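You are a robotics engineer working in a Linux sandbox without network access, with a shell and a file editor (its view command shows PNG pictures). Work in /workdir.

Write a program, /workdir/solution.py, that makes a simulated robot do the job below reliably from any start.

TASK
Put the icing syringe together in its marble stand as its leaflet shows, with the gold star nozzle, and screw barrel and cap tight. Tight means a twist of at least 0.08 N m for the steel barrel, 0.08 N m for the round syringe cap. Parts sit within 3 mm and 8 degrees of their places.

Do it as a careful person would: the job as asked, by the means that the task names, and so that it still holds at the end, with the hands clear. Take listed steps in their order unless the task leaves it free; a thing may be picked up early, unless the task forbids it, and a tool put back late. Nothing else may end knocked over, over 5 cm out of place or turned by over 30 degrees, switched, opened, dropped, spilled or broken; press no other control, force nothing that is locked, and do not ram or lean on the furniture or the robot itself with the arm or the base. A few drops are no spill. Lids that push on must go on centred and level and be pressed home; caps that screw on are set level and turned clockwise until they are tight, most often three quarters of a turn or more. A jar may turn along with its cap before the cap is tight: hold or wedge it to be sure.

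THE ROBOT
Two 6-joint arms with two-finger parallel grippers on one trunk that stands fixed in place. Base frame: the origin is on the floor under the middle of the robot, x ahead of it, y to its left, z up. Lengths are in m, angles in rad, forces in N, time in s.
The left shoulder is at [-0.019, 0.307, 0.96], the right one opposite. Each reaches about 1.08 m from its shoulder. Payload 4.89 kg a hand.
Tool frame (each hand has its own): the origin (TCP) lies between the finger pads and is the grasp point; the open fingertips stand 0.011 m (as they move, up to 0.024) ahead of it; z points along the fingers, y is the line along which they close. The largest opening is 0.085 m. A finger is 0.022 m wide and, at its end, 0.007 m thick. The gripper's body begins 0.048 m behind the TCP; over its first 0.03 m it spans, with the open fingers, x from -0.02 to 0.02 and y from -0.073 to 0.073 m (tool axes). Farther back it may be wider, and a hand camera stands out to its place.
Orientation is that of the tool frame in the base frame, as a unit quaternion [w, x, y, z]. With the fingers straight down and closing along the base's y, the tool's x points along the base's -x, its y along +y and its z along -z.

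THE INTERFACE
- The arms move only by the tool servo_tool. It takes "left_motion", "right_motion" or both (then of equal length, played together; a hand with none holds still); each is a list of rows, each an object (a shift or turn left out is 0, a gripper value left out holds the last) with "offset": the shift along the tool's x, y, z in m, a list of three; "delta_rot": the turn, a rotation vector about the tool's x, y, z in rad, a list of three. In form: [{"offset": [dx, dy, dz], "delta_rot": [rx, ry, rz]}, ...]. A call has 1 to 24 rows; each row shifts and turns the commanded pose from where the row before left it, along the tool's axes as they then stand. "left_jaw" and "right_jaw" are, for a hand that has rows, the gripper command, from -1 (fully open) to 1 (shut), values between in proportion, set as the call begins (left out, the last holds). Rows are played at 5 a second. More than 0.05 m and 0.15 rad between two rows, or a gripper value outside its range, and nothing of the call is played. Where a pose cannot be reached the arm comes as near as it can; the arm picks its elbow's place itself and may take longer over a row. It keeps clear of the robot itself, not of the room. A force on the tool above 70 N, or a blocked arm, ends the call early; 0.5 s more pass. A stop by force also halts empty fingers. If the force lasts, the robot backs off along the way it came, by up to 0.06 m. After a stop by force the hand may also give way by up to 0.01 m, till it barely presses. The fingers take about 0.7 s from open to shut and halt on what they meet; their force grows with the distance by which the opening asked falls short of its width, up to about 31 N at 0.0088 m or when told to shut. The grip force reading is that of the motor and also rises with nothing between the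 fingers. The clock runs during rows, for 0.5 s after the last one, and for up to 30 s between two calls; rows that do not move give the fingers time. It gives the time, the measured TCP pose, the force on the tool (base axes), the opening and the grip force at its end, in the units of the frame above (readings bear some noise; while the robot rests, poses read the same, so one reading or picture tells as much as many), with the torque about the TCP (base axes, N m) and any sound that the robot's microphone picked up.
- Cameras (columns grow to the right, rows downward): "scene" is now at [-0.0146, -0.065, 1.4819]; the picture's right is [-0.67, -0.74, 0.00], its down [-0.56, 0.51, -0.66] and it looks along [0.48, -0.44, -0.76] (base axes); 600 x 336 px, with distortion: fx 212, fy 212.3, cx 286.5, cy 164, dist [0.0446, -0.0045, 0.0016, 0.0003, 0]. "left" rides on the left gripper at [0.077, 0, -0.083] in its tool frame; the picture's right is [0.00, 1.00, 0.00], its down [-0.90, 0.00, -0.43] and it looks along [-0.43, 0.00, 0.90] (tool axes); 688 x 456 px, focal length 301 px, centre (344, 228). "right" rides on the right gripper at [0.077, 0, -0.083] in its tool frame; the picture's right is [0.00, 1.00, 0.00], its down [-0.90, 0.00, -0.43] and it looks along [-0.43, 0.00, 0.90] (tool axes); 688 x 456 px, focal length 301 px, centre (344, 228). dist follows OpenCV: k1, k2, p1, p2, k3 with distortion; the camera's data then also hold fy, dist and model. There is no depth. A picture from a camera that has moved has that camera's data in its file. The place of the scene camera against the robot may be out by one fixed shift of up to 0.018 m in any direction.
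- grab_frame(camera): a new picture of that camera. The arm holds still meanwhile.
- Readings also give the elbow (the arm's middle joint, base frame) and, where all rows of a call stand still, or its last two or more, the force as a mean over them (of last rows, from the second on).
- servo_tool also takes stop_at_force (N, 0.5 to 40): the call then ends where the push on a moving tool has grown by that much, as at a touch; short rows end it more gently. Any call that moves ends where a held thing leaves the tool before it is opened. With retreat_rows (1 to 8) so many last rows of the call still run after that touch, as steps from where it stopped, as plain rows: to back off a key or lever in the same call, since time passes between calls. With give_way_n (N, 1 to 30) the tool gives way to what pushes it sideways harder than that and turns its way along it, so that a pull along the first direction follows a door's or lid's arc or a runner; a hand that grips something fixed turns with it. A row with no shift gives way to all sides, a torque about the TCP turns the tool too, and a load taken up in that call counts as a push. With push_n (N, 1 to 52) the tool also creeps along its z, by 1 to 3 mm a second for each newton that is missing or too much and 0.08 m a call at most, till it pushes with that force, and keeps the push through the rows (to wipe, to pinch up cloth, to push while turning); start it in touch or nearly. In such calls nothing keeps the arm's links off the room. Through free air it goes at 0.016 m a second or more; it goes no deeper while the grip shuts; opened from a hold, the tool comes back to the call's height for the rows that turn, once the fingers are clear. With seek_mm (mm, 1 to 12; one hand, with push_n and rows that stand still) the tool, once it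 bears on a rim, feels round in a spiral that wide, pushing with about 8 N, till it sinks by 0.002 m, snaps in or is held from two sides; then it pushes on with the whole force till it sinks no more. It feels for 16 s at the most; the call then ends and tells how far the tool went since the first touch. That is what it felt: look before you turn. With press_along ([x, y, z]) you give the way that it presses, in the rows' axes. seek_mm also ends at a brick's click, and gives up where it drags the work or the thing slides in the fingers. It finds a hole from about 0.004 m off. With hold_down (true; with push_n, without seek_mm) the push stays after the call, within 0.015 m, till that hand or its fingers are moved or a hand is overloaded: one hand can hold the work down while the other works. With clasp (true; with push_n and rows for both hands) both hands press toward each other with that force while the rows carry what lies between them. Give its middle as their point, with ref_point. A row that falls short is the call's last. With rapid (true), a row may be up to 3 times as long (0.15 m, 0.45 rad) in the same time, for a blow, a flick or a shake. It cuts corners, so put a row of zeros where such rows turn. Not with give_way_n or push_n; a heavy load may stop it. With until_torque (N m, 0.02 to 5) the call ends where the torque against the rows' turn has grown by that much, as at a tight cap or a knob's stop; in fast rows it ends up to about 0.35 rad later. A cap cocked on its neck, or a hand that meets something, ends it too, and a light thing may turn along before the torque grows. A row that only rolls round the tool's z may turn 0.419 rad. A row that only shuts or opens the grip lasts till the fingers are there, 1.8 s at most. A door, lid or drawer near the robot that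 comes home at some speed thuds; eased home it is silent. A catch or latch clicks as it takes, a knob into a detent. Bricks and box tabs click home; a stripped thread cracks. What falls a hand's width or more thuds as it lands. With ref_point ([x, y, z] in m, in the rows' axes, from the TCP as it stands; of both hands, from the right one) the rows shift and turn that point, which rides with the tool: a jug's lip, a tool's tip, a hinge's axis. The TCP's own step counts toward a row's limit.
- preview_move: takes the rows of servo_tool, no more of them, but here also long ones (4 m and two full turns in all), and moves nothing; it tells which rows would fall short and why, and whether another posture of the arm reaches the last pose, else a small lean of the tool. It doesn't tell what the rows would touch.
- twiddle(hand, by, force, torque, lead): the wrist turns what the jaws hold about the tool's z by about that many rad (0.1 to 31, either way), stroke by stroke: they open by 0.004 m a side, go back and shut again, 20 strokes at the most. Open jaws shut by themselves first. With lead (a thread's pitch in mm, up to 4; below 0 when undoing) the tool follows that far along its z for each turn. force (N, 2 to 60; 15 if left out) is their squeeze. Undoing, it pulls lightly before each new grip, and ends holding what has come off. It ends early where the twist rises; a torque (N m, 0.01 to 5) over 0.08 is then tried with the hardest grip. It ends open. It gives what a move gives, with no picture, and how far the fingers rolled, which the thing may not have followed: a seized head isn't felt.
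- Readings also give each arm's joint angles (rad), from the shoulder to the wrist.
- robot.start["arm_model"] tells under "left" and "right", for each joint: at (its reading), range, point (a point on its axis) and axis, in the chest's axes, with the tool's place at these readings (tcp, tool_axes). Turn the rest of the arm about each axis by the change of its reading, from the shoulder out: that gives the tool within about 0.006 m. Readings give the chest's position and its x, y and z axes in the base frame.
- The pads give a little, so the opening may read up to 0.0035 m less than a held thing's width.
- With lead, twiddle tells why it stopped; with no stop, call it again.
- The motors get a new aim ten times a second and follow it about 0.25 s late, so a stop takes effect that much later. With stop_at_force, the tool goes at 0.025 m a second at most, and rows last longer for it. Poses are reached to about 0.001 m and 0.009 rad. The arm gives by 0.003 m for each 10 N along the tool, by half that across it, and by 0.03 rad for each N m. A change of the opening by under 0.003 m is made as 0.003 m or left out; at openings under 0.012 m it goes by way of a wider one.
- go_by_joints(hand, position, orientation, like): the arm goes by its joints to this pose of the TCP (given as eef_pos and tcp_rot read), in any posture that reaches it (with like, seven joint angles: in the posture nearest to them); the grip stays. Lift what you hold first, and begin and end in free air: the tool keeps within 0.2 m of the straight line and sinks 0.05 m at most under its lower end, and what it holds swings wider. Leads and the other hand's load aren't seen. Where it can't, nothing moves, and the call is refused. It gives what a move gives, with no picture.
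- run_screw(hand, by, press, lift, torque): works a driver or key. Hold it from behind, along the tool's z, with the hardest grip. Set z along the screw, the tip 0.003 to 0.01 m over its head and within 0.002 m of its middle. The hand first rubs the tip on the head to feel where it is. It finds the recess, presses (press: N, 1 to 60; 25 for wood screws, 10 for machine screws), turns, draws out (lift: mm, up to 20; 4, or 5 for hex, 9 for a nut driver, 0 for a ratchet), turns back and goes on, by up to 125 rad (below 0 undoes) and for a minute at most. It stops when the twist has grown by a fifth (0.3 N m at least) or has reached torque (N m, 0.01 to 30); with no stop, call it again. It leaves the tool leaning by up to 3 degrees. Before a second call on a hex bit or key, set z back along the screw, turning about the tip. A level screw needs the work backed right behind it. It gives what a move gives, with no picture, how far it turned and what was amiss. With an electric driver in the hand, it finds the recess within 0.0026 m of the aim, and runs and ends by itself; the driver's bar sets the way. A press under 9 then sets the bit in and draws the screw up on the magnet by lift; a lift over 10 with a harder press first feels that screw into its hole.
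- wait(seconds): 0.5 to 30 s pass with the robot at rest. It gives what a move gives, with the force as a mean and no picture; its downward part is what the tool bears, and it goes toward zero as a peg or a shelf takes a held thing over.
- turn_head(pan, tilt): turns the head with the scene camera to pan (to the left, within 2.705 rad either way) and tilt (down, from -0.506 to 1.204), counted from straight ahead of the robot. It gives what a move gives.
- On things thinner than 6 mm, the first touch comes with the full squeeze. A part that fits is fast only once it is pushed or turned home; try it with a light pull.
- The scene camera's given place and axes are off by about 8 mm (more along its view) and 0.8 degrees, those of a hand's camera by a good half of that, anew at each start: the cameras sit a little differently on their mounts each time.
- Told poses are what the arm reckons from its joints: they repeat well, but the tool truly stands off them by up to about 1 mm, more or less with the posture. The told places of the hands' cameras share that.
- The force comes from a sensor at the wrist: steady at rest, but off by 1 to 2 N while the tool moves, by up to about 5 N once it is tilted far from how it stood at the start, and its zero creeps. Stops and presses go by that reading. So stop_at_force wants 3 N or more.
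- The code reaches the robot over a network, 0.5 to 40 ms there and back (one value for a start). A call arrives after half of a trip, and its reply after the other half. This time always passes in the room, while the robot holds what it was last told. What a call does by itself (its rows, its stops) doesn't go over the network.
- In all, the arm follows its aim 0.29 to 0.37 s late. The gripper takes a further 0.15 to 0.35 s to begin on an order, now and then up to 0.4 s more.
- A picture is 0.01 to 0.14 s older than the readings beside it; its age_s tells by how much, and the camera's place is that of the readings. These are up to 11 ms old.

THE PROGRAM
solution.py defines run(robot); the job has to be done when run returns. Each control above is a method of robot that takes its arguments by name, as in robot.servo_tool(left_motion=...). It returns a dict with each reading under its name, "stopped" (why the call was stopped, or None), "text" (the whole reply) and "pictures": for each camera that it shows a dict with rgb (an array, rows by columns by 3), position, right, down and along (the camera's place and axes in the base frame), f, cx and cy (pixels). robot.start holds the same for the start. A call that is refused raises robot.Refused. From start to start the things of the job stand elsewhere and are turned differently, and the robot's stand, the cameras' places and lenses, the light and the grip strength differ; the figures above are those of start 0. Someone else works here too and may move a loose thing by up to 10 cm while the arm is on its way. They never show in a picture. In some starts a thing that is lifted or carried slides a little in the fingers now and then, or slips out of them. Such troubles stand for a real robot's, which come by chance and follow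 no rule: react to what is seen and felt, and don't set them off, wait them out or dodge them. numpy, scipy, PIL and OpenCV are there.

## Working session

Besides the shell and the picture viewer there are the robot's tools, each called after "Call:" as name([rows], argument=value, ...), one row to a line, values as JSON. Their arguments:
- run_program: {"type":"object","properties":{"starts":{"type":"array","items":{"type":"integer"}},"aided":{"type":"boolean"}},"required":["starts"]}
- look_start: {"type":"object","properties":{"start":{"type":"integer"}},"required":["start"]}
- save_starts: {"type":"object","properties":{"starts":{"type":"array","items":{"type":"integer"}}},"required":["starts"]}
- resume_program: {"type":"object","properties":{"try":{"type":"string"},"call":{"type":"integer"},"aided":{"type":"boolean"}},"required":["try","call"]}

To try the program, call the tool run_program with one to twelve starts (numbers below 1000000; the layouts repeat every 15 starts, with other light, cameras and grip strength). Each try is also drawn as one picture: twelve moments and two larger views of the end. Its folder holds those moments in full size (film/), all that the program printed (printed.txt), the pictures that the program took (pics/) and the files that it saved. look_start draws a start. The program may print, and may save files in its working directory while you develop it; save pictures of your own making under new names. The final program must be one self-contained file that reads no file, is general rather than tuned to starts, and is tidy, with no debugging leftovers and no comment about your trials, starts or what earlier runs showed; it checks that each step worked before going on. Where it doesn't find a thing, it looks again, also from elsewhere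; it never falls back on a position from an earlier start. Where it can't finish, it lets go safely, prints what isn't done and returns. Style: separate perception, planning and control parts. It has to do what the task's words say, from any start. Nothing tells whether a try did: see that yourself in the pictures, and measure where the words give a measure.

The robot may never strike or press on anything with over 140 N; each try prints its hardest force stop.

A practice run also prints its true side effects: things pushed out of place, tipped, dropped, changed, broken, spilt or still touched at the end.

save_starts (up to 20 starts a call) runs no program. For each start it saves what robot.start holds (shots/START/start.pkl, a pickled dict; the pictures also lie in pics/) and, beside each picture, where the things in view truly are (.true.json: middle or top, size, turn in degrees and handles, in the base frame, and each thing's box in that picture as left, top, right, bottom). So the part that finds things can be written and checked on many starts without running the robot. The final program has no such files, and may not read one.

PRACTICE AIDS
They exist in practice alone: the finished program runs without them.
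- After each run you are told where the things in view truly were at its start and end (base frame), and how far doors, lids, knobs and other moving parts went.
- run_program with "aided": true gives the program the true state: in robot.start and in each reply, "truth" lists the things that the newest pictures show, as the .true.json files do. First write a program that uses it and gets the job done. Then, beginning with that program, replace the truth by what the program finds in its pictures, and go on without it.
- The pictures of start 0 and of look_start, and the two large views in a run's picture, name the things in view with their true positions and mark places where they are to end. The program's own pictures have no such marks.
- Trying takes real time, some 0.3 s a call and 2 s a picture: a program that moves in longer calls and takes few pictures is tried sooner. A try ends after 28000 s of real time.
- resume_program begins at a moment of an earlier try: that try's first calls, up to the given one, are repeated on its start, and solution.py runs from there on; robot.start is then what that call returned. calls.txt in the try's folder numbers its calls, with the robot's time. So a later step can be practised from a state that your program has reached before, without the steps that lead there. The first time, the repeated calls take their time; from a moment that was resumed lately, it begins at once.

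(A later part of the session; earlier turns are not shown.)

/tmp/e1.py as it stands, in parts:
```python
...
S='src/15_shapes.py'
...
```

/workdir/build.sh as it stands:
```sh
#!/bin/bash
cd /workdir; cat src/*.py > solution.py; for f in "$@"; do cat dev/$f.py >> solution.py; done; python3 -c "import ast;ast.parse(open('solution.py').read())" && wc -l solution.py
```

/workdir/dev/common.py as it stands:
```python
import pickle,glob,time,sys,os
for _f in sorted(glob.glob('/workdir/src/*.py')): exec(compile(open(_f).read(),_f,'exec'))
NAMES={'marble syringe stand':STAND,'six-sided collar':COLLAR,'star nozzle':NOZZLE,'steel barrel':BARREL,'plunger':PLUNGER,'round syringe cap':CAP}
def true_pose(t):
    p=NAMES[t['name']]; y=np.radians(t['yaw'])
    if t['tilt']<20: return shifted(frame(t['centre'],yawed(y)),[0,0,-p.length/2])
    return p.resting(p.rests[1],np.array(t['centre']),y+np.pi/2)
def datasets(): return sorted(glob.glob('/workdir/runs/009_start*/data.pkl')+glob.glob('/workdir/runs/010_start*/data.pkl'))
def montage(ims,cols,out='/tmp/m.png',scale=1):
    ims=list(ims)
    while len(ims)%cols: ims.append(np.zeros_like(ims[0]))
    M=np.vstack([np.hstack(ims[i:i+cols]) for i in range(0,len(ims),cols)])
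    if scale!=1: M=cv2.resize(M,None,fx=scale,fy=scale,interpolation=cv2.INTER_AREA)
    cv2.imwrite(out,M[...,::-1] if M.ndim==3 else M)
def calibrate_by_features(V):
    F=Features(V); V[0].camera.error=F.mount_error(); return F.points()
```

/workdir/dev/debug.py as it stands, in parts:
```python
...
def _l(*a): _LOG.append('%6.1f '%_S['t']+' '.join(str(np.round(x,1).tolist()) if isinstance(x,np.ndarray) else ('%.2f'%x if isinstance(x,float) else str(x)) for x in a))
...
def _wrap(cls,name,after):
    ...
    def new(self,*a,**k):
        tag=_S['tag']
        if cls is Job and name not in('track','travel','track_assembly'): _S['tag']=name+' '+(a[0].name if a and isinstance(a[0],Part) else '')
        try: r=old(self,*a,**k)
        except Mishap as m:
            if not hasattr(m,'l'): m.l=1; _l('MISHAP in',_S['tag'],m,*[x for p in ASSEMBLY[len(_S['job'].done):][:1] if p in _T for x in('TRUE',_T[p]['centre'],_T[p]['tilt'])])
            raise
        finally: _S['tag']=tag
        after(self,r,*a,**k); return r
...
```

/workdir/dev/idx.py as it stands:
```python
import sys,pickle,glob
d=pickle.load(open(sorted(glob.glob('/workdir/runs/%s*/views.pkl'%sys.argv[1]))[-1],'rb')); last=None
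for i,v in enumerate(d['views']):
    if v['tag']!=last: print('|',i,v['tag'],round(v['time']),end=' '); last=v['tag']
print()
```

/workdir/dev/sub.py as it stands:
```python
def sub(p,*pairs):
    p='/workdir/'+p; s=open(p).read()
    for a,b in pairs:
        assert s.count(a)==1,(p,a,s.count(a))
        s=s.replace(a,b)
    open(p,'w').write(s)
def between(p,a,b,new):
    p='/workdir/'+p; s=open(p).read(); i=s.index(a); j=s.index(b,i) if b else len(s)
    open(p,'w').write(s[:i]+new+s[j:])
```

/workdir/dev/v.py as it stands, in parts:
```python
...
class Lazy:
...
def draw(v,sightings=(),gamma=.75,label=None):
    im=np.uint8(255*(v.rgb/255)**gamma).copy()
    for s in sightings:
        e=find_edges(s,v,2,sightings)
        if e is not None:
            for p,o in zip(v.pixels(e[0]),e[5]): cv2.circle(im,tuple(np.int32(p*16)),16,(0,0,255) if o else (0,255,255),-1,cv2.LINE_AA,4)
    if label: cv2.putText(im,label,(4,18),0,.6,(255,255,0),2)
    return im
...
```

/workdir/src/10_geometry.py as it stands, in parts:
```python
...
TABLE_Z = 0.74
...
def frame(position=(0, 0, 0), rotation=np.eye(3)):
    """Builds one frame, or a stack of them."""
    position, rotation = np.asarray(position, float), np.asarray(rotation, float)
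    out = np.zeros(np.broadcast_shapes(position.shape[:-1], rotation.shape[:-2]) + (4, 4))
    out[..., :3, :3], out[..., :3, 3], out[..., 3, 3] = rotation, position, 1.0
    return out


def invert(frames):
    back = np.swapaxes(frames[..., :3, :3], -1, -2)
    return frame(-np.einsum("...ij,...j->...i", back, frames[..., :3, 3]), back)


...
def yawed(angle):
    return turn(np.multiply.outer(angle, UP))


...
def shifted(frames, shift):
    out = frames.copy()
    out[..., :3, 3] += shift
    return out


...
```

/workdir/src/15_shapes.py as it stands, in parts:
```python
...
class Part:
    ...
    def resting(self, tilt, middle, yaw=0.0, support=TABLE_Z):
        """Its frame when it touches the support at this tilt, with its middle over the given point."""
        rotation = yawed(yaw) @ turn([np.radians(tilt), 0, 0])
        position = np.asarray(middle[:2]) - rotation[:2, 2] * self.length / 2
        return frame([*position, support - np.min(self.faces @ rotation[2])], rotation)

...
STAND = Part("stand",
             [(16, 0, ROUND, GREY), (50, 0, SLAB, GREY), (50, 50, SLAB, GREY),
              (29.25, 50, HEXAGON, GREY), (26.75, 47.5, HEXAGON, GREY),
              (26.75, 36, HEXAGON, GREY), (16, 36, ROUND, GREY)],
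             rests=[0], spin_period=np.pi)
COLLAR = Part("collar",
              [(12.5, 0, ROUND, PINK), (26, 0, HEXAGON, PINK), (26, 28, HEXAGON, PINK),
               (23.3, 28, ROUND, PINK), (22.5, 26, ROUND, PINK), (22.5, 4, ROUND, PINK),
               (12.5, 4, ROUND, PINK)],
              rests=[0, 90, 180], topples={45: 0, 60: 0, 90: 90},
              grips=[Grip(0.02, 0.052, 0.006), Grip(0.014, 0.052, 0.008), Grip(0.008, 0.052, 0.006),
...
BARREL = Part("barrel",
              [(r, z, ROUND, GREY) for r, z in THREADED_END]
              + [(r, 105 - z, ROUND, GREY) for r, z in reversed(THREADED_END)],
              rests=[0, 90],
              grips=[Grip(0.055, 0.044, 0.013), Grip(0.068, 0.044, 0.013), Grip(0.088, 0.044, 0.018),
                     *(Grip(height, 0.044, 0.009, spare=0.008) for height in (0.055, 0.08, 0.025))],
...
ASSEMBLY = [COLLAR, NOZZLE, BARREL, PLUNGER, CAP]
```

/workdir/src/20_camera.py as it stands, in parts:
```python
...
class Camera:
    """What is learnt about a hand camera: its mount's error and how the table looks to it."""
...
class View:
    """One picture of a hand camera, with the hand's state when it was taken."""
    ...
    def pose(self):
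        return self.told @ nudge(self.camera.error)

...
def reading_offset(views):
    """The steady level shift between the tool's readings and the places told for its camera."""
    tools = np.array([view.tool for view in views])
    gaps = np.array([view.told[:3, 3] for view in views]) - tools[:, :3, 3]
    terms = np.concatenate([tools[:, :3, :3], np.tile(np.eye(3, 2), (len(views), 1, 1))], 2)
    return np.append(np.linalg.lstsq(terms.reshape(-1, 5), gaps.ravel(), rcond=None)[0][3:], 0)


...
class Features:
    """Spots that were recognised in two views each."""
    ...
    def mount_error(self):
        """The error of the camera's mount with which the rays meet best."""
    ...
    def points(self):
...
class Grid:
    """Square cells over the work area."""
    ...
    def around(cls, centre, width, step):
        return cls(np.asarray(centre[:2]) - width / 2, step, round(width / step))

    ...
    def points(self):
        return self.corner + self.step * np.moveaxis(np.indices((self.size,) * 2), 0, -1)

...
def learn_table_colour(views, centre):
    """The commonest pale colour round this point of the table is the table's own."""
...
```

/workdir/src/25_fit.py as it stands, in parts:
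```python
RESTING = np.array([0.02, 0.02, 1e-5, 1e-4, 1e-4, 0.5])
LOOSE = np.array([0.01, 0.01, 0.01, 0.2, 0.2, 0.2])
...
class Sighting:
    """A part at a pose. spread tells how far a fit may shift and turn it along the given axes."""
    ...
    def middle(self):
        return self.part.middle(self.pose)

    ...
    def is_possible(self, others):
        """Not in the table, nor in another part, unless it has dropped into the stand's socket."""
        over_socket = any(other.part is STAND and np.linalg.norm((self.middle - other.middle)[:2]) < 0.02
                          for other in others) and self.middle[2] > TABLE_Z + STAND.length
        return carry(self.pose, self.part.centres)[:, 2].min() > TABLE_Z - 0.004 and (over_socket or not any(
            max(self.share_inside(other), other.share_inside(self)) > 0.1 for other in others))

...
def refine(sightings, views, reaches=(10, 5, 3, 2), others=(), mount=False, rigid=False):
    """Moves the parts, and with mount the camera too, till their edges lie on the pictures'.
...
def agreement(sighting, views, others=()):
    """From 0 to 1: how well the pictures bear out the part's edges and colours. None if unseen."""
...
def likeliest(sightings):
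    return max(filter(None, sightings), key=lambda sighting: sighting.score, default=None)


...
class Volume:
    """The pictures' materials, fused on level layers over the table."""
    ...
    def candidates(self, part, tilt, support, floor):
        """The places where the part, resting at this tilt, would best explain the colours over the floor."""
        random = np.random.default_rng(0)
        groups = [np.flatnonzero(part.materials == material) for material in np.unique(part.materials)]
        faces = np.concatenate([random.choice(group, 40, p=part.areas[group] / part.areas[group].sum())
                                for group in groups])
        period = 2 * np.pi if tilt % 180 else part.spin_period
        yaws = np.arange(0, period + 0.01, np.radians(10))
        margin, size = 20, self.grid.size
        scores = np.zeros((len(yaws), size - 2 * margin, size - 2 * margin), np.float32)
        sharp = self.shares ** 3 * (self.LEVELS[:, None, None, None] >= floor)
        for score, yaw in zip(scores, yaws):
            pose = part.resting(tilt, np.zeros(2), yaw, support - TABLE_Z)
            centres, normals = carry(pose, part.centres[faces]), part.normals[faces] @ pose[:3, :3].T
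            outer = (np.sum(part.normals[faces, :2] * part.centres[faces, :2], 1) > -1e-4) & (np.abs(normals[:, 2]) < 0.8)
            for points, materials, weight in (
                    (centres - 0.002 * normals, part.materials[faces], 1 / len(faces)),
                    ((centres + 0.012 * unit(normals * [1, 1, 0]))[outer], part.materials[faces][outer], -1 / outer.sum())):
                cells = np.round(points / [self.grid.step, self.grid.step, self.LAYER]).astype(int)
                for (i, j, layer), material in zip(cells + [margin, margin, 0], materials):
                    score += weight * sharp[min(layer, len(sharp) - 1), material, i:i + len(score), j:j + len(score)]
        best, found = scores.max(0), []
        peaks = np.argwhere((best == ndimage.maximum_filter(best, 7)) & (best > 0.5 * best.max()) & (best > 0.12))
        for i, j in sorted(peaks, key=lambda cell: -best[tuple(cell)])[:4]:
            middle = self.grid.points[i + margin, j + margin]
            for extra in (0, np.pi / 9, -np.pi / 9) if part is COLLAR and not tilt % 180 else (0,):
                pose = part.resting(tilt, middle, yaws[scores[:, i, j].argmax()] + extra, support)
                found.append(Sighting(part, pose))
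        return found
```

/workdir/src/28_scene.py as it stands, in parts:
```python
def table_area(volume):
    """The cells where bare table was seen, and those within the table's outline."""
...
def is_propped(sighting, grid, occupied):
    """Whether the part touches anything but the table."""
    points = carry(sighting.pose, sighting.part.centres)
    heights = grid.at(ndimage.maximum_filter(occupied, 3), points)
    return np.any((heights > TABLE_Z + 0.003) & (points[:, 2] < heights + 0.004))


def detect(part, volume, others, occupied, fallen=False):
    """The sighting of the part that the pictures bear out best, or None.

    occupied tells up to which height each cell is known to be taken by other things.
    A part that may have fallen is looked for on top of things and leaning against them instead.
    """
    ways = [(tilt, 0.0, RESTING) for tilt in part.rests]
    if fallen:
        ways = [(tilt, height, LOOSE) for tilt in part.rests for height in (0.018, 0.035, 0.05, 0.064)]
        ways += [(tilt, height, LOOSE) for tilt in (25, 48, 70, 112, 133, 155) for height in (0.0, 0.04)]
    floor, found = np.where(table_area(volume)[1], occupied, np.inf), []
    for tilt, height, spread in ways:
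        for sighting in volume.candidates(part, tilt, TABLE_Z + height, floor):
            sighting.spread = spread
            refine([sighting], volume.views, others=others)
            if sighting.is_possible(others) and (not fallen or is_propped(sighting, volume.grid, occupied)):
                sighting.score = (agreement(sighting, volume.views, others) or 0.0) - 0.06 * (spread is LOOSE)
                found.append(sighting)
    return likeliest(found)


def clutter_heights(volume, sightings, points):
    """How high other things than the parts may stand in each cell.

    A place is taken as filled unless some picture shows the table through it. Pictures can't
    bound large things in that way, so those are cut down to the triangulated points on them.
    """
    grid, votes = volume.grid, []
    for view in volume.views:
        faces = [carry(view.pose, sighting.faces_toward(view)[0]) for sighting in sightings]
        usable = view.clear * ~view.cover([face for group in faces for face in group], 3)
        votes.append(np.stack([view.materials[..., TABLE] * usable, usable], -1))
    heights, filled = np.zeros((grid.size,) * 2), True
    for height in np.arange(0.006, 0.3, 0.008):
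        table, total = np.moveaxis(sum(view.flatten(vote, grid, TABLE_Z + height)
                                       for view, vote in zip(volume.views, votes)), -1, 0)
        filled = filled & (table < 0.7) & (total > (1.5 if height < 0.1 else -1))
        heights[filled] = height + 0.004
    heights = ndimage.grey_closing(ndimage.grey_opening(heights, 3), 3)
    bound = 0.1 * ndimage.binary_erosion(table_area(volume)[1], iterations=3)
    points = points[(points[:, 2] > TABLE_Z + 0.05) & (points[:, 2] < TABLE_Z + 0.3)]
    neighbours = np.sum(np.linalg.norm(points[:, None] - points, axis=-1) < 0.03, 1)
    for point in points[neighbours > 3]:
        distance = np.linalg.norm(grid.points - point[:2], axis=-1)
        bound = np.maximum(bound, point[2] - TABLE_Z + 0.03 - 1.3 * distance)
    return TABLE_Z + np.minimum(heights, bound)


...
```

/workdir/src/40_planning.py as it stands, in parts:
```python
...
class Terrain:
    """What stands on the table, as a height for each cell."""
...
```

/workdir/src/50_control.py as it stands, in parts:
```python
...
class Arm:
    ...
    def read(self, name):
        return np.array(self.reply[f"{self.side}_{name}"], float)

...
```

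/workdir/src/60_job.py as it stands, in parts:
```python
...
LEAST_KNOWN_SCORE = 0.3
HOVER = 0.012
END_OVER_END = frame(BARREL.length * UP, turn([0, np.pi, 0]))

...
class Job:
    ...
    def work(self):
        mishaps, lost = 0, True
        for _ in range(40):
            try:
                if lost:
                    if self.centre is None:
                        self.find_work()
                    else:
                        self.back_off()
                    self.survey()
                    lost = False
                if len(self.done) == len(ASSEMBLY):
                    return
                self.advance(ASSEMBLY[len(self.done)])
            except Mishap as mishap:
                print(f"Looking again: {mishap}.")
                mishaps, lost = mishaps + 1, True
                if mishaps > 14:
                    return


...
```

```bash
cd /workdir && cat > /tmp/t.py <<'EOF'
__name__='x'
exec(open('dev/v.py').read())
ims=[]
for run,i in(('019_start47',16),('019_start46',5)):
    L=Lazy(run); v=L[i]; print(v.camera.table_colour,[ (w['colour'] if w['colour'] is None else w['colour'].round(3).tolist()) for w in L.raw[8:22:4]])
    m=v.materials; ims+=[draw(v),np.uint8(255*np.clip(m[...,[0]]*[0,.6,0]+m[...,[1]]*[1,0,1]+m[...,[2]]*[1,.8,0]+m[...,[3]]*[.7,.7,1],0,1))]
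montage(ims,2,scale=.8)
EOF
python3 /tmp/t.py
```

```text
[-0.06256983 -0.05497653] [None, [-0.06300000101327896, -0.054999999701976776], [-0.06300000101327896, -0.054999999701976776], [-0.06300000101327896, -0.054999999701976776]]
[ 0.03365626 -0.18483067] [None, [0.03400000184774399, -0.1850000023841858], [0.03400000184774399, -0.1850000023841858], [0.03400000184774399, -0.1850000023841858]]
```

View /tmp/m.png

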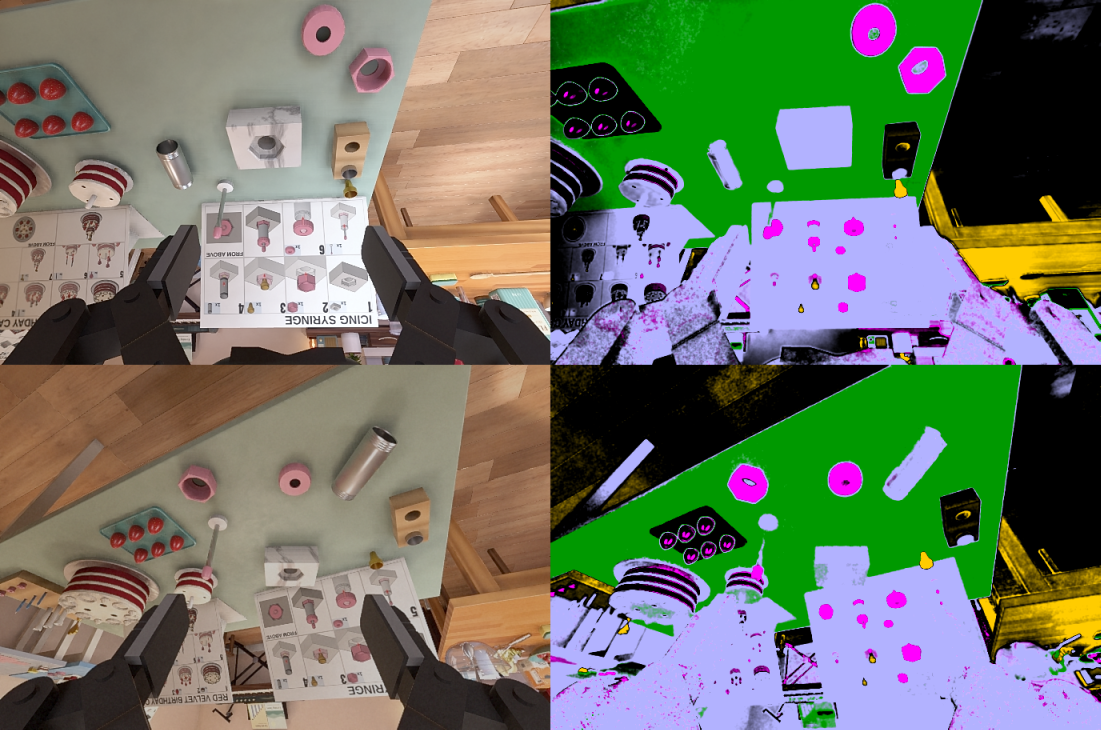

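```bash
cd /workdir && grep -h centre runs/019_start4[67]/log.txt; cat > /tmp/t.py <<'EOF'
__name__='x'
exec(open('dev/v.py').read())
import re
def cen(run): return np.array(eval(re.search(r'centre (\[.*?\])',open('runs/%s/log.txt'%run).read()).group(1)))/1000
L=Lazy('019_start46'); V=L[1:9]
for v in V: v.camera=V[0].camera
V[0].camera.error=np.zeros(6); V[0].camera.error=Features(V).mount_error(); T=V[-1].truth
grid=Grid.around(cen('019_start46'),1.3,.005); vol=Volume(V,grid); floor=np.where(table_area(vol)[1],TABLE_Z,np.inf)
for s in vol.candidates(STAND,0,TABLE_Z,floor):
    m=s.middle; y0=np.degrees(np.arctan2(s.pose[1,0],s.pose[0,0])); refine([s],V); print(((m-T[STAND]['centre'])*1000).round(),((s.middle-T[STAND]['centre'])*1000).round(),y0,np.degrees(np.arctan2(s.pose[1,0],s.pose[0,0])),s.is_possible([]),agreement(s,V))
print(T[STAND]['yaw'])
L=Lazy('019_start47'); V=L[1:9]; grid=Grid.around(cen('019_start47'),1.3,.005); vol=Volume(V,grid); S=L[11].seen
fix=clutter_heights(vol,list(S.values()),Features(V).points())
for i in(12,30):
  V=L[i:i+8]; vol=Volume(V,grid); T=V[-1].truth; O=[s for p,s in S.items() if p is not BARREL and p is not COLLAR]
  occ=Terrain(grid,fix,O).heights[::2,::2]; floor=np.where(table_area(vol)[1],occ,np.inf)
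  for s in vol.candidates(BARREL,90,TABLE_Z,floor):
    m=s.middle; y0=np.degrees(np.arctan2(s.pose[1,2],s.pose[0,2])); refine([s],V,others=O); print(i,((m-T[BARREL]['centre'])*1000).round(),((s.middle-T[BARREL]['centre'])*1000).round(),y0,s.is_possible(O),agreement(s,V,O))
EOF
python3 /tmp/t.py
```

```text
   7.0 centre [715.9, -179.5] right
   6.5 centre [623.6, 8.9] right
[1. 3. 0.] [0. 0. 0.] 109.99999999999999 110.56848810571567 True 0.8462814313371799
[161.  39.   0.] [162.  34.   0.] 100.0 97.88497885453016 True 0.20503211304906774
[-14. 258.   0.] [-18. 254.  -0.] 150.0 149.0667763164919 True 0.2566966328368209
[ -4. 278.   0.] [ -5. 279.  -0.] 140.0 139.06778405656286 True 0.2152764479959974
-70.0
12 [109. 436.  -0.] [111. 440.  -0.] 110.0 True 0.21742791228559694
12 [164. 391.  -0.] [162. 388.  -0.] 149.99999999999997 True 0.15709809303738745
12 [134. 396.  -0.] [131. 397.  -0.] 140.0 True 0.21296218531119235
12 [-6.  6. -0.] [-4.  3. -0.] 19.99999999999999 True 0.48948491307152636
30 [109. 436.  -0.] [100. 431.  -0.] 110.0 True 0.18832773605278882
30 [-6.  6. -0.] [-3.  3. -0.] 19.99999999999999 True 0.4892712055282046
30 [134. 396.  -0.] [133. 396.  -0.] 140.0 True 0.23659736215097288
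30 [164. 391.  -0.] [162. 390.  -0.] 149.99999999999997 True 0.17520374994902022
```

```bash
cd /workdir && cat > /tmp/t.py <<'EOF'
__name__='x'
exec(open('dev/v.py').read())
import re
def cen(run): return np.array(eval(re.search(r'centre (\[.*?\])',open('runs/%s/log.txt'%run).read()).group(1)))/1000
L=Lazy('019_start46'); cam=Camera(); V=[View(v['pic'],cam,v['tool'],v['gap']) for v in L.raw[1:9]]; T=L[8].truth
print([ (w['error']*1000).round(1).tolist() for w in L.raw[8:11]])
sh=reading_offset(V)
for v in V: v.tool=shifted(v.tool,sh)
cam.error=Features(V).mount_error(); print(sh,cam.error*1000); learn_table_colour(V,cen('019_start46')); print(cam.table_colour)
for d in ([0,0],[.0001,0],[-.0001,0],[0,.0001],[0,-.0001],[.002,.002],[-.002,.001],[.001,-.002],[-.002,-.002]):
  grid=Grid.around(cen('019_start46')+d,1.3,.005); vol=Volume(V,grid); floor=np.where(table_area(vol)[1],TABLE_Z,np.inf)
  for s in vol.candidates(STAND,0,TABLE_Z,floor)[:1]:
    m=s.middle; y0=np.degrees(np.arctan2(s.pose[1,0],s.pose[0,0])); refine([s],V); print(((m-T[STAND]['centre'])*1000).round(),((s.middle-T[STAND]['centre'])*1000).round(),y0,np.degrees(np.arctan2(s.pose[1,0],s.pose[0,0])),s.is_possible([]),agreement(s,V))
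EOF
python3 /tmp/t.py
```

```text
[[0.0, 0.0, 0.0, 0.0, 0.0, 0.0], [0.3, -0.5, 0.3, 0.7, -3.8, -2.3], [0.3, -0.5, 0.3, 0.7, -3.8, -2.3]]
[0.00056621 0.00042191 0.        ] [ 0.32401659 -0.521015    0.25583159  0.67892949 -3.82801101 -2.2638574 ]
[ 0.03338585 -0.18409553]
[6. 3. 0.] [ 2.  2. -0.] 180.0 -173.06953447486742 True 0.35155951523754136
[6. 3. 0.] [ 2.  1. -0.] 180.0 -172.84508859453013 True 0.354029947343488
[6. 3. 0.] [ 2.  1. -0.] 180.0 -172.8812292049098 True 0.35156227957406244
[6. 4. 0.] [ 2.  2. -0.] 180.0 -173.04211093180297 True 0.35287790845288813
[6. 3. 0.] [ 2.  1. -0.] 180.0 -172.82607046331978 True 0.35562926953095836
[3. 0. 0.] [0. 0. 0.] 109.99999999999999 110.56185986114207 True 0.8435438300525095
[-1. -1.  0.] [0. 0. 0.] 109.99999999999999 110.56197114926005 True 0.8444477305613992
[2. 1. 0.] [0. 0. 0.] 109.99999999999999 110.56332572287108 True 0.8445233799958499
[-1.  1.  0.] [0. 0. 0.] 109.99999999999999 110.56419997414255 True 0.843694170109069
```

```bash
cd /workdir && cat > /tmp/e.py <<'EOF'
exec(open('dev/sub.py').read())
sub('src/25_fit.py',
("""            middle = self.grid.points[i + margin, j + margin]
            for extra in (0, np.pi / 9, -np.pi / 9) if part is COLLAR and not tilt % 180 else (0,):
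                pose = part.resting(tilt, middle, yaws[scores[:, i, j].argmax()] + extra, support)
                found.append(Sighting(part, pose))
        return found
""","""            found.append(part.resting(tilt, self.grid.points[i + margin, j + margin],
                                      yaws[scores[:, i, j].argmax()], support))
        return found
"""),
("""        \"\"\"The places where the part, resting""","""        \"\"\"The poses in which the part, resting"""))
between('src/28_scene.py' if 'def detect' in open('/workdir/src/28_scene.py').read() else 'src/25_fit.py',"    ways = [(tilt, 0.0, RESTING)","def clutter_heights",
'''    def fit(pose, spread):
        sighting = Sighting(part, pose, spread)
        refine([sighting], volume.views, others=others)
        if sighting.is_possible(others) and (not fallen or is_propped(sighting, volume.grid, occupied)):
            sighting.score = (agreement(sighting, volume.views, others) or 0.0) - 0.06 * (spread is LOOSE)
        return sighting

    ways = [(tilt, 0.0, RESTING) for tilt in part.rests]
    if fallen:
        ways = [(tilt, height, LOOSE) for tilt in part.rests for height in (0.018, 0.035, 0.05, 0.064)]
        ways += [(tilt, height, LOOSE) for tilt in (25, 48, 70, 112, 133, 155) for height in (0.0, 0.04)]
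    near = np.linalg.norm(volume.grid.points - volume.grid.points.mean((0, 1)), axis=-1) < 0.5
    floor = np.where(table_area(volume)[1] & near, occupied, np.inf)
    found = [fit(pose, spread) for tilt, height, spread in ways
             for pose in volume.candidates(part, tilt, TABLE_Z + height, floor)]
    for rough in sorted(found, key=lambda sighting: -sighting.score)[:3]:  # Colours tell the heading only roughly.
        period, pivot = 2 * np.pi if np.sin(rough.tilt) > 0.2 else part.spin_period, frame(rough.middle)
        if rough.score > 0.7 * likeliest(found).score:
            found += [fit(pivot @ frame(rotation=yawed(yaw)) @ invert(pivot) @ rough.pose, rough.spread)
                      for yaw in np.arange(0, period, np.radians(20))]
    return likeliest(found)


''')
EOF
python3 /tmp/e.py && ./build.sh debug stress; cat > dev/t_det2.py <<'EOF'
import sys; A=sys.argv[1:]; __name__='x'
exec(open('dev/v.py').read())
import re
def cen(f): return np.array(eval(re.search(r'centre (\[.*?\])',open(f[:-9]+'log.txt').read()).group(1)))/1000
for f in sorted(sum([glob.glob('runs/%s*/views.pkl'%a) for a in A],[])):
  L=Lazy(f); I=[i for i,v in enumerate(L.raw) if v['tag']=='survey ' and v['gap']>.08][:8]; I=[i for i in I if i<I[0]+8]
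  cam=Camera(); V=[View(L.raw[i]['pic'],cam,L.raw[i]['tool'],L.raw[i]['gap']) for i in I]; T=L[I[-1]].truth; sh=reading_offset(V)
  for v in V: v.tool=shifted(v.tool,sh)
  cam.error=Features(V).mount_error(); learn_table_colour(V,cen(f)); grid=Grid.around(cen(f),1.3,.005); vol=Volume(V,grid); O=[]; out=[]; t0=time.time()
  for p in [STAND]+ASSEMBLY:
    occ=Terrain(grid,np.full((260,260),TABLE_Z),O).heights[::2,::2]; b=detect(p,vol,O,occ); O.append(b)
    out.append('%s %.2f e%.0f'%(p.name[-3:],b.score,1000*np.linalg.norm(b.middle-T[p]['centre']) if p in T else -1))
  print(f[5:-10],' | '.join(out),'far %.2f'%max(np.linalg.norm(s.middle[:2]-cen(f)) for s in O),'%.0fs'%(time.time()-t0),flush=True)
EOF
python3 dev/t_det2.py 019 016_start3
```

```text
1903 solution.py
016_start32 and 0.81 e1 | lar 0.87 e1 | zle 0.47 e2 | rel 0.63 e1 | ger 0.68 e0 | cap 0.87 e2 far 0.26 12s
016_start34 and 0.85 e3 | lar 0.91 e3 | zle 0.53 e3 | rel 0.78 e2 | ger 0.73 e3 | cap 0.95 e2 far 0.20 12s
016_start37 and 0.86 e0 | lar 0.86 e0 | zle 0.50 e1 | rel 0.62 e1 | ger 0.79 e1 | cap 0.90 e1 far 0.21 11s
016_start38 and 0.89 e0 | lar 0.88 e1 | zle 0.59 e1 | rel 0.75 e1 | ger 0.73 e1 | cap 0.92 e1 far 0.23 12s
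016_start39 and 0.86 e1 | lar 0.93 e1 | zle 0.54 e2 | rel 0.74 e1 | ger 0.82 e1 | cap 0.96 e2 far 0.18 12s
019_start45 and 0.89 e2 | lar 0.86 e1 | zle 0.55 e1 | rel 0.79 e2 | ger 0.79 e3 | cap 0.93 e3 far 0.26 14s
019_start46 and 0.84 e0 | lar 0.91 e1 | zle 0.64 e1 | rel 0.68 e0 | ger 0.80 e1 | cap 0.95 e1 far 0.27 11s
019_start47 and 0.88 e2 | lar 0.89 e2 | zle 0.66 e2 | rel 0.74 e2 | ger 0.76 e2 | cap 0.96 e2 far 0.26 11s
019_start48 and 0.88 e0 | lar 0.92 e0 | zle 0.49 e1 | rel 0.76 e1 | ger 0.75 e1 | cap 0.94 e1 far 0.21 12s
019_start49 and 0.86 e3 | lar 0.89 e2 | zle 0.48 e2 | rel 0.76 e1 | ger 0.77 e3 | cap 0.93 e2 far 0.21 13s
019_start50 and 0.84 e1 | lar 0.81 e1 | zle 0.41 e1 | rel 0.68 e1 | ger 0.75 e1 | cap 0.92 e1 far 0.21 13s
```

```bash
cd /workdir && cat > /tmp/e.py <<'EOF'
exec(open('dev/sub.py').read())
sub('src/60_job.py',
("""            except Mishap as mishap:
                print(f"Looking again: {mishap}.")
""","""            except (Mishap, *UNREADABLE) as mishap:
                print(f"Looking again: {mishap}.")
"""),
("""    except Mishap as mishap:
        print(f"The hand could""","""    except (Mishap, *UNREADABLE) as mishap:
        print(f"The hand could"""),
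("HOVER = 0.012\n","UNREADABLE = (ValueError, LookupError, TypeError, cv2.error)  # what pictures with nothing to go by give rise to\nHOVER = 0.012\n"))
sub('dev/debug.py',
("""        finally: _S['tag']=tag""","""        except Stuck: raise
        except Exception as m:
            if not hasattr(m,'l'): m.l=1; _l('MISHAP EXC',_tb.format_exc()[-700:])
            raise
        finally: _S['tag']=tag"""))
EOF
python3 /tmp/e.py && ./build.sh debug stress
```

```text
1908 solution.py
```

Call:
run_program(starts=[45,49,51,52,53,54], aided=true)

```text
start 45: the program ran to its end; ended at 665 s after 374 calls; force stops 0; side effects: none; picture: runs/020_start45/film.png
truly, at the start (base frame, m): marble syringe stand middle [0.597, -0.551, 0.765], turned -5.0 degrees; six-sided collar middle [0.568, -0.368, 0.754], turned 111.0 degrees; star nozzle middle [0.455, -0.335, 0.759], turned 81.0 degrees; plunger middle [0.737, -0.519, 0.809], turned -121.0 degrees; steel barrel middle [0.509, -0.447, 0.762], turned -180.0 degrees; round syringe cap middle [0.699, -0.665, 0.749], turned -60.0 degrees; hulled strawberry middle [0.515, -0.771, 0.761], turned -90.0 degrees; hulled strawberry middle [0.575, -0.771, 0.761], turned 120.0 degrees; hulled strawberry middle [0.515, -0.825, 0.761], turned -20.0 degrees; nozzle block middle [0.705, -0.31, 0.758], turned -90.0 degrees; plain nozzle middle [0.735, -0.31, 0.767], turned -90.0 degrees; strawberry plate middle [0.545, -0.825, 0.744], turned -90.0 degrees; hulled strawberry middle [0.575, -0.825, 0.761], turned -170.0 degrees; hulled strawberry middle [0.515, -0.879, 0.761], turned 50.0 degrees; hulled strawberry middle [0.575, -0.879, 0.761], turned -100.0 degrees
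truly, at the end (base frame, m): marble syringe stand middle [0.597, -0.55, 0.765], turned -6.0 degrees; six-sided collar middle [0.597, -0.55, 0.79], turned -9.0 degrees; star nozzle middle [0.598, -0.55, 0.771], turned 69.0 degrees; plunger middle [0.597, -0.55, 0.86], turned -102.0 degrees; steel barrel middle [0.597, -0.55, 0.833], turned 62.0 degrees; round syringe cap middle [0.597, -0.55, 0.881], turned 104.0 degrees; hulled strawberry middle [0.575, -0.771, 0.761], turned 120.0 degrees; hulled strawberry middle [0.515, -0.771, 0.761], turned -90.0 degrees; plain nozzle middle [0.735, -0.31, 0.767], turned -90.0 degrees; nozzle block middle [0.705, -0.31, 0.758], turned -90.0 degrees; hulled strawberry middle [0.575, -0.825, 0.761], turned -170.0 degrees; icing syringe leaflet middle [0.948, -0.524, 0.873], turned -75.0 degrees; small red velvet cake middle [0.72, -0.835, 0.787], turned -90.0 degrees; hulled strawberry middle [0.515, -0.825, 0.761], turned -20.0 degrees; strawberry plate middle [0.545, -0.825, 0.744], turned -90.0 degrees; hulled strawberry middle [0.575, -0.879, 0.761], turned -100.0 degrees
Looking again: forced drop of the collar.
Looking again: the fingers touched something beside the collar.
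Looking again: forced drop of the barrel.
Looking again: forced drop of the plunger.
The syringe is assembled; barrel and cap are tight.

start 49: the program ran to its end; ended at 951 s after 579 calls; force stops 0; side effects: none; picture: runs/020_start49/film.png
truly, at the start (base frame, m): marble syringe stand middle [0.81, -0.008, 0.765], turned -36.0 degrees; six-sided collar middle [0.617, 0.063, 0.754], turned -87.0 degrees; star nozzle middle [0.774, 0.154, 0.759], turned -35.0 degrees; plunger middle [0.884, 0.07, 0.809], turned -75.0 degrees; steel barrel middle [0.547, -0.027, 0.762], turned 106.0 degrees; round syringe cap middle [0.877, -0.108, 0.749], turned 112.0 degrees; plain nozzle middle [0.704, 0.194, 0.767], turned -45.0 degrees; nozzle block middle [0.682, 0.173, 0.758], turned -45.0 degrees; icing syringe leaflet middle [0.97, 0.205, 0.873], turned -43.0 degrees; hulled strawberry middle [0.874, -0.287, 0.761], turned -45.0 degrees
truly, at the end (base frame, m): marble syringe stand middle [0.81, -0.008, 0.765], turned -36.0 degrees; six-sided collar middle [0.81, -0.008, 0.79], turned -99.0 degrees; star nozzle middle [0.809, -0.008, 0.771], turned -34.0 degrees; plunger middle [0.981, 0.014, 0.754], turned 155.0 degrees; steel barrel middle [0.81, -0.008, 0.833], turned -32.0 degrees; round syringe cap middle [0.877, -0.108, 0.749], turned 112.0 degrees; icing syringe leaflet middle [0.97, 0.205, 0.873], turned -43.0 degrees; hulled strawberry middle [0.916, -0.245, 0.761], turned 165.0 degrees; plain nozzle middle [0.704, 0.194, 0.767], turned -45.0 degrees; small red velvet cake middle [1.064, -0.187, 0.787], turned -45.0 degrees; nozzle block middle [0.682, 0.173, 0.758], turned -45.0 degrees; hulled strawberry middle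 [0.874, -0.287, 0.761], turned -45.0 degrees; hulled strawberry middle [0.955, -0.283, 0.761], turned -125.0 degrees; strawberry plate middle [0.933, -0.304, 0.744], turned -45.0 degrees; hulled strawberry middle [0.912, -0.325, 0.761], turned 25.0 degrees; hulled strawberry middle [0.993, -0.321, 0.761], turned -55.0 degrees
Looking again: forced drop of the collar.
Looking again: forced drop of the barrel.
Looking again: forced drop of the plunger.
Looking again: there is no way to take the plunger.
Looking again: there is no way to take the plunger.
Looking again: there is no way to take the plunger.
Looking again: there is no way to take the plunger.
Looking again: there is no way to take the plunger.
Looking again: there is no way to take the plunger.
Looking again: there is no way to take the plunger.
Looking again: there is no way to take the plunger.
Looking again: there is no way to take the plunger.
Looking again: there is no way to take the plunger.
Looking again: there is no way to take the plunger.
Looking again: there is no way to take the plunger.
Not done: plunger, cap.

start 51: the program ran to its end; ended at 789 s after 424 calls; force stops 0; side effects: none; picture: runs/020_start51/film.png
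truly, at the start (base frame, m): marble syringe stand middle [0.784, 0.032, 0.765], turned 148.0 degrees; six-sided collar middle [0.612, 0.021, 0.754], turned 41.0 degrees; star nozzle middle [0.737, 0.135, 0.759], turned 131.0 degrees; plunger middle [0.902, -0.177, 0.809], turned -169.0 degrees; steel barrel middle [0.668, -0.073, 0.762], turned -6.0 degrees; round syringe cap middle [0.503, 0.033, 0.749], turned 11.0 degrees; plain nozzle middle [0.668, 0.159, 0.767], turned -45.0 degrees; nozzle block middle [0.647, 0.138, 0.758], turned -45.0 degrees; hulled strawberry middle [0.839, -0.322, 0.761], turned -45.0 degrees; hulled strawberry middle [0.881, -0.28, 0.761], turned 165.0 degrees
truly, at the end (base frame, m): marble syringe stand middle [0.784, 0.032, 0.765], turned 147.0 degrees; six-sided collar middle [0.784, 0.032, 0.79], turned 25.0 degrees; star nozzle middle [0.784, 0.031, 0.771], turned 137.0 degrees; plunger middle [0.784, 0.031, 0.86], turned -164.0 degrees; steel barrel middle [0.784, 0.032, 0.833], turned 69.0 degrees; round syringe cap middle [0.784, 0.032, 0.881], turned -157.0 degrees; plain nozzle middle [0.668, 0.159, 0.767], turned -45.0 degrees; nozzle block middle [0.647, 0.138, 0.758], turned -45.0 degrees; icing syringe leaflet middle [0.928, 0.178, 0.873], turned -41.0 degrees; hulled strawberry middle [0.881, -0.28, 0.761], turned 165.0 degrees
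Looking again: forced drop of the collar.
Looking again: forced drop of the barrel.
Looking again: a move was stopped: stopped in row 2 (right hand): the arm was blocked (forearm on something outside); the commanded pose is now the measured one.
Looking again: the plunger does not go in.
The syringe is assembled; barrel and cap are tight.

start 52: the program ran to its end; ended at 398 s after 237 calls; force stops 0; side effects: syringe barrel on the floor; picture: runs/020_start52/film.png
truly, at the start (base frame, m): marble syringe stand middle [0.846, -0.17, 0.765], turned 114.0 degrees; six-sided collar middle [0.618, -0.01, 0.754], turned -71.0 degrees; star nozzle middle [0.611, 0.107, 0.759], turned 128.0 degrees; plunger middle [0.871, -0.005, 0.809], turned -96.0 degrees; steel barrel middle [0.85, 0.133, 0.762], turned 125.0 degrees; round syringe cap middle [0.742, -0.056, 0.749], turned 120.0 degrees; plain nozzle middle [0.739, 0.159, 0.767], turned -45.0 degrees; nozzle block middle [0.718, 0.138, 0.758], turned -45.0 degrees; icing syringe leaflet middle [1.053, 0.181, 0.873], turned -51.0 degrees; hulled strawberry middle [0.909, -0.322, 0.761], turned -45.0 degrees
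truly, at the end (base frame, m): marble syringe stand middle [0.846, -0.17, 0.765], turned 114.0 degrees; six-sided collar middle [0.846, -0.171, 0.79], turned -66.0 degrees; star nozzle middle [0.846, -0.171, 0.771], turned 55.0 degrees; plunger middle [0.871, -0.005, 0.809], turned -96.0 degrees; steel barrel middle [1.109, 0.015, 0.022], turned -65.0 degrees; round syringe cap middle [0.742, -0.056, 0.749], turned 120.0 degrees; icing syringe leaflet middle [1.053, 0.181, 0.873], turned -51.0 degrees; small red velvet cake middle [1.1, -0.222, 0.787], turned -45.0 degrees; hulled strawberry middle [0.952, -0.28, 0.761], turned 165.0 degrees; hulled strawberry middle [0.909, -0.322, 0.761], turned -45.0 degrees; hulled strawberry middle [0.99, -0.318, 0.761], turned -125.0 degrees; plain nozzle middle [0.739, 0.159, 0.767], turned -45.0 degrees; nozzle block middle [0.718, 0.138, 0.758], turned -45.0 degrees; strawberry plate middle [0.969, -0.339, 0.744], turned -45.0 degrees; hulled strawberry middle [0.948, -0.36, 0.761], turned 25.0 degrees; hulled strawberry middle [1.028, -0.356, 0.761], turned -55.0 degrees
Looking again: forced drop of the star nozzle.
Looking again: forced drop of the barrel.
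Giving up: the barrel can't be found.
Not done: barrel, plunger, cap.

start 53: the program ran to its end; ended at 793 s after 441 calls; force stops 0; side effects: none; picture: runs/020_start53/film.png
truly, at the start (base frame, m): marble syringe stand middle [0.755, -0.04, 0.765], turned 133.0 degrees; six-sided collar middle [0.631, -0.017, 0.754], turned -138.0 degrees; star nozzle middle [0.863, -0.164, 0.759], turned 135.0 degrees; plunger middle [0.854, 0.122, 0.809], turned -117.0 degrees; steel barrel middle [0.71, -0.177, 0.762], turned 110.0 degrees; round syringe cap middle [0.91, -0.086, 0.749], turned 81.0 degrees; plain nozzle middle [0.704, 0.124, 0.767], turned -45.0 degrees; nozzle block middle [0.682, 0.103, 0.758], turned -45.0 degrees; hulled strawberry middle [0.874, -0.357, 0.761], turned -45.0 degrees; hulled strawberry middle [0.917, -0.315, 0.761], turned 165.0 degrees
truly, at the end (base frame, m): marble syringe stand middle [0.755, -0.04, 0.765], turned 133.0 degrees; six-sided collar middle [0.755, -0.04, 0.79], turned -110.0 degrees; plunger middle [0.755, -0.04, 0.86], turned -107.0 degrees; steel barrel middle [0.755, -0.04, 0.833], turned 61.0 degrees; round syringe cap middle [0.755, -0.04, 0.881], turned -73.0 degrees; plain nozzle middle [0.704, 0.124, 0.767], turned -45.0 degrees; nozzle block middle [0.682, 0.103, 0.758], turned -45.0 degrees; icing syringe leaflet middle [0.996, 0.183, 0.873], turned -43.0 degrees; hulled strawberry middle [0.917, -0.315, 0.761], turned 165.0 degrees; hulled strawberry middle [0.874, -0.357, 0.761], turned -45.0 degrees
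Looking again: forced drop of the collar.
Looking again: forced drop of the star nozzle.
Looking again: forced drop of the barrel.
Looking again: forced drop of the cap.
The syringe is assembled; barrel and cap are tight.

start 54: the program ran to its end; ended at 895 s after 510 calls; force stops 0; side effects: none; picture: runs/020_start54/film.png
truly, at the start (base frame, m): marble syringe stand middle [0.833, -0.052, 0.765], turned -64.0 degrees; six-sided collar middle [0.67, -0.248, 0.754], turned -69.0 degrees; star nozzle middle [0.838, -0.224, 0.759], turned 60.0 degrees; plunger middle [0.783, -0.185, 0.809], turned -113.0 degrees; steel barrel middle [0.755, -0.334, 0.762], turned -81.0 degrees; round syringe cap middle [0.575, -0.088, 0.749], turned -111.0 degrees; plain nozzle middle [0.704, 0.053, 0.767], turned -45.0 degrees; nozzle block middle [0.682, 0.032, 0.758], turned -45.0 degrees; hulled strawberry middle [0.874, -0.428, 0.761], turned -45.0 degrees
truly, at the end (base frame, m): marble syringe stand middle [0.833, -0.052, 0.765], turned -64.0 degrees; six-sided collar middle [0.833, -0.052, 0.79], turned -67.0 degrees; star nozzle middle [0.833, -0.052, 0.771], turned 79.0 degrees; plunger middle [0.833, -0.052, 0.86], turned -58.0 degrees; steel barrel middle [0.833, -0.052, 0.833], turned 1.0 degrees; round syringe cap middle [0.833, -0.052, 0.881], turned 70.0 degrees; plain nozzle middle [0.704, 0.053, 0.767], turned -45.0 degrees; icing syringe leaflet middle [1.007, 0.073, 0.873], turned -46.0 degrees; nozzle block middle [0.682, 0.032, 0.758], turned -45.0 degrees
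Looking again: forced drop of the collar.
Looking again: forced drop of the star nozzle.
Looking again: forced drop of the plunger.
Looking again: the plunger slipped out of the fingers.
Looking again: the plunger is no longer where it was.
Looking again: forced drop of the cap.
The syringe is assembled; barrel and cap are tight.
```

```bash
cd /workdir && grep -E "MISHAP|DROP|TRANSFER|SHOVED|closer|no way|lower False" runs/020_start51/log.txt | cut -c1-200; echo; grep -E "MISHAP|DROP|TRANSFER|SHOVED|closer|identify [0-9]" runs/020_start45/log.txt | cut -c1-150 | head -12; grep -E "DROP|TRANSFER" runs/020_start52/log.txt | tail -2;  grep -E "DROP" runs/020_start49/log.txt; python3 dev/idx.py 020_start51
```

```text
  59.4 TRANSFER collar right g0 final [41.5, -0.0, -0.0] [27.7, 0.0, -0.0]
  71.2 FORCED DROP collar u 0.62 [691.6, 26.8, 839.1]
  71.2 MISHAP in transfer collar forced drop of the collar TRUE [0.68, 0.015, 0.754] 0
 130.3 TRANSFER collar right g0 final [36.0, -0.0, 0.0] [27.9, 0.0, -0.0]
 166.8 TRANSFER star nozzle right g0 final [-4.2, 0.0, 15.0] [-2.6, 0.0, 15.0]
 224.3 TRANSFER barrel right g0 final [-6.3, 0.0, -30.0] [-17.2, -0.0, 60.0]
 236.8 FORCED DROP barrel u 0.39 [686.8, -59.8, 885.2]
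 236.8 MISHAP in transfer barrel forced drop of the barrel TRUE [0.685, -0.074, 0.762] 90
 305.2 TRANSFER barrel right g0 final [-9.3, -0.0, -15.0] [28.0, -0.0, 75.0]
 325.9 MISHAP in transfer barrel a move was stopped: stopped in row 2 (right hand): the arm was blocked (forearm on something outside); the commanded pose is now the measured one TRUE [0.784, 0.031, 0
 471.1 TRANSFER plunger right g0 final [5.6, -0.0, 15.0] [-2.4, -0.0, 15.0]
 490.7 lower False foot-target [-1.0, -0.1, 4.6] F [-0.6, 0.0, 1.9]
 519.2 lower False foot-target [0.6, 0.5, 5.2] F [-0.3, 0.5, 2.0]
 529.4 lower False foot-target [-0.6, 0.5, 5.3] F [-2.3, -0.4, 1.8]
 558.0 lower False foot-target [1.3, -0.3, 4.9] F [-0.6, 0.7, 2.2]
 568.0 lower False foot-target [-1.3, 0.5, 6.6] F [-2.3, 0.3, 1.7]
 569.7 MISHAP in transfer plunger the plunger does not go in TRUE [0.792, 0.03, 0.96] 3
 631.3 TRANSFER plunger right g0 final [-2.4, -0.0, 15.0] [-3.2, -0.0, 15.0]
 668.5 TRANSFER cap right g1 final [-1.7, 0.0, -0.0] [11.5, -0.0, -0.0]

  33.9 identify 8 | lar 0.86 t0 [1.6, 0.2, -0.0] T0 | zle 0.54 t0 [1.5, 0.6, 0.5] T0 | rel 0.79 t90 [2.2, 0.3, -0.1] T90 | ger 0.79 t0 [2.9, -0.3, 0.0
  71.3 TRANSFER collar right g0 final [50.4, -0.0, -0.0] [-5.4, 0.0, 0.0]
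  82.8 FORCED DROP collar u 0.47 [576.8, -414.2, 839.4]
  82.8 MISHAP in transfer collar forced drop of the collar TRUE [0.579, -0.424, 0.754] 0
 114.6 identify 8 | lar 0.87 t0 [2.4, -0.3, -0.0] T0 | zle 0.51 t0 [1.7, 0.2, 0.5] T0 | rel 0.75 t90 [1.6, -0.7, -0.1] T90 | ger 0.78 t0 [2.9, -0.6, 0
 139.2 TRANSFER collar right g0 final [68.4, -0.0, -0.0] [-5.4, 0.0, 0.0]
 143.3 MISHAP in pick collar the fingers touched something beside the collar TRUE [0.624, -0.452, 0.754] 0
 176.2 identify 8 | lar 0.89 t0 [2.3, 0.4, -0.0] T0 | zle 0.52 t0 [1.9, 0.3, 0.5] T0 | rel 0.75 t90 [1.7, -0.8, -0.1] T90 | ger 0.76 t0 [2.9, -0.5, 0.
 196.2 TRANSFER collar right g0 final [67.9, -0.0, -0.0] [-5.4, -0.0, 0.0]
 228.6 TRANSFER star nozzle right g0 final [4.5, -0.0, -0.0] [-4.1, -0.0, 0.0]
 279.2 TRANSFER barrel right g0 final [0.3, -0.0, 15.0] [-48.6, 0.0, -75.0]
 294.1 FORCED DROP barrel u 0.90 [595.2, -550.9, 891.2]
 205.8 TRANSFER barrel right g3 final [124.7, -15.0, -15.0] [-20.5, 0.0, 75.0]
 225.1 FORCED DROP barrel u 0.85 [713.1, -194.6, 874.2]
  72.8 FORCED DROP collar u 0.79 [756.2, 9.6, 839.6]
 250.9 FORCED DROP barrel u 0.35 [600.9, -18.3, 886.3]
 480.6 FORCED DROP plunger u 0.52 [879.2, 66.6, 1039.1]
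| 0 find_work  6 | 1 survey  11 | 11 pick collar 59 | 14 survey  84 | 22 pick collar 130 | 25 transfer collar 140 | 26 inspect collar 150 | 28 pick star nozzle 167 | 31 transfer star nozzle 179 | 32 inspect star nozzle 189 | 34 read_barrel  206 | 36 pick barrel 224 | 39 survey  248 | 47 read_barrel  292 | 49 pick barrel 305 | 52 transfer barrel 319 | 53 survey  340 | 61 screw barrel 380 | 62 inspect barrel 461 | 64 pick plunger 471 | 67 transfer plunger 482 | 72 back_off  574 | 73 survey  592 | 81 pick plunger 631 | 84 transfer plunger 643 | 85 inspect plunger 656 | 87 pick cap 668 | 90 transfer cap 681 | 91 inspect cap 692 | 93 screw cap 700 | 94 inspect cap 781 
```

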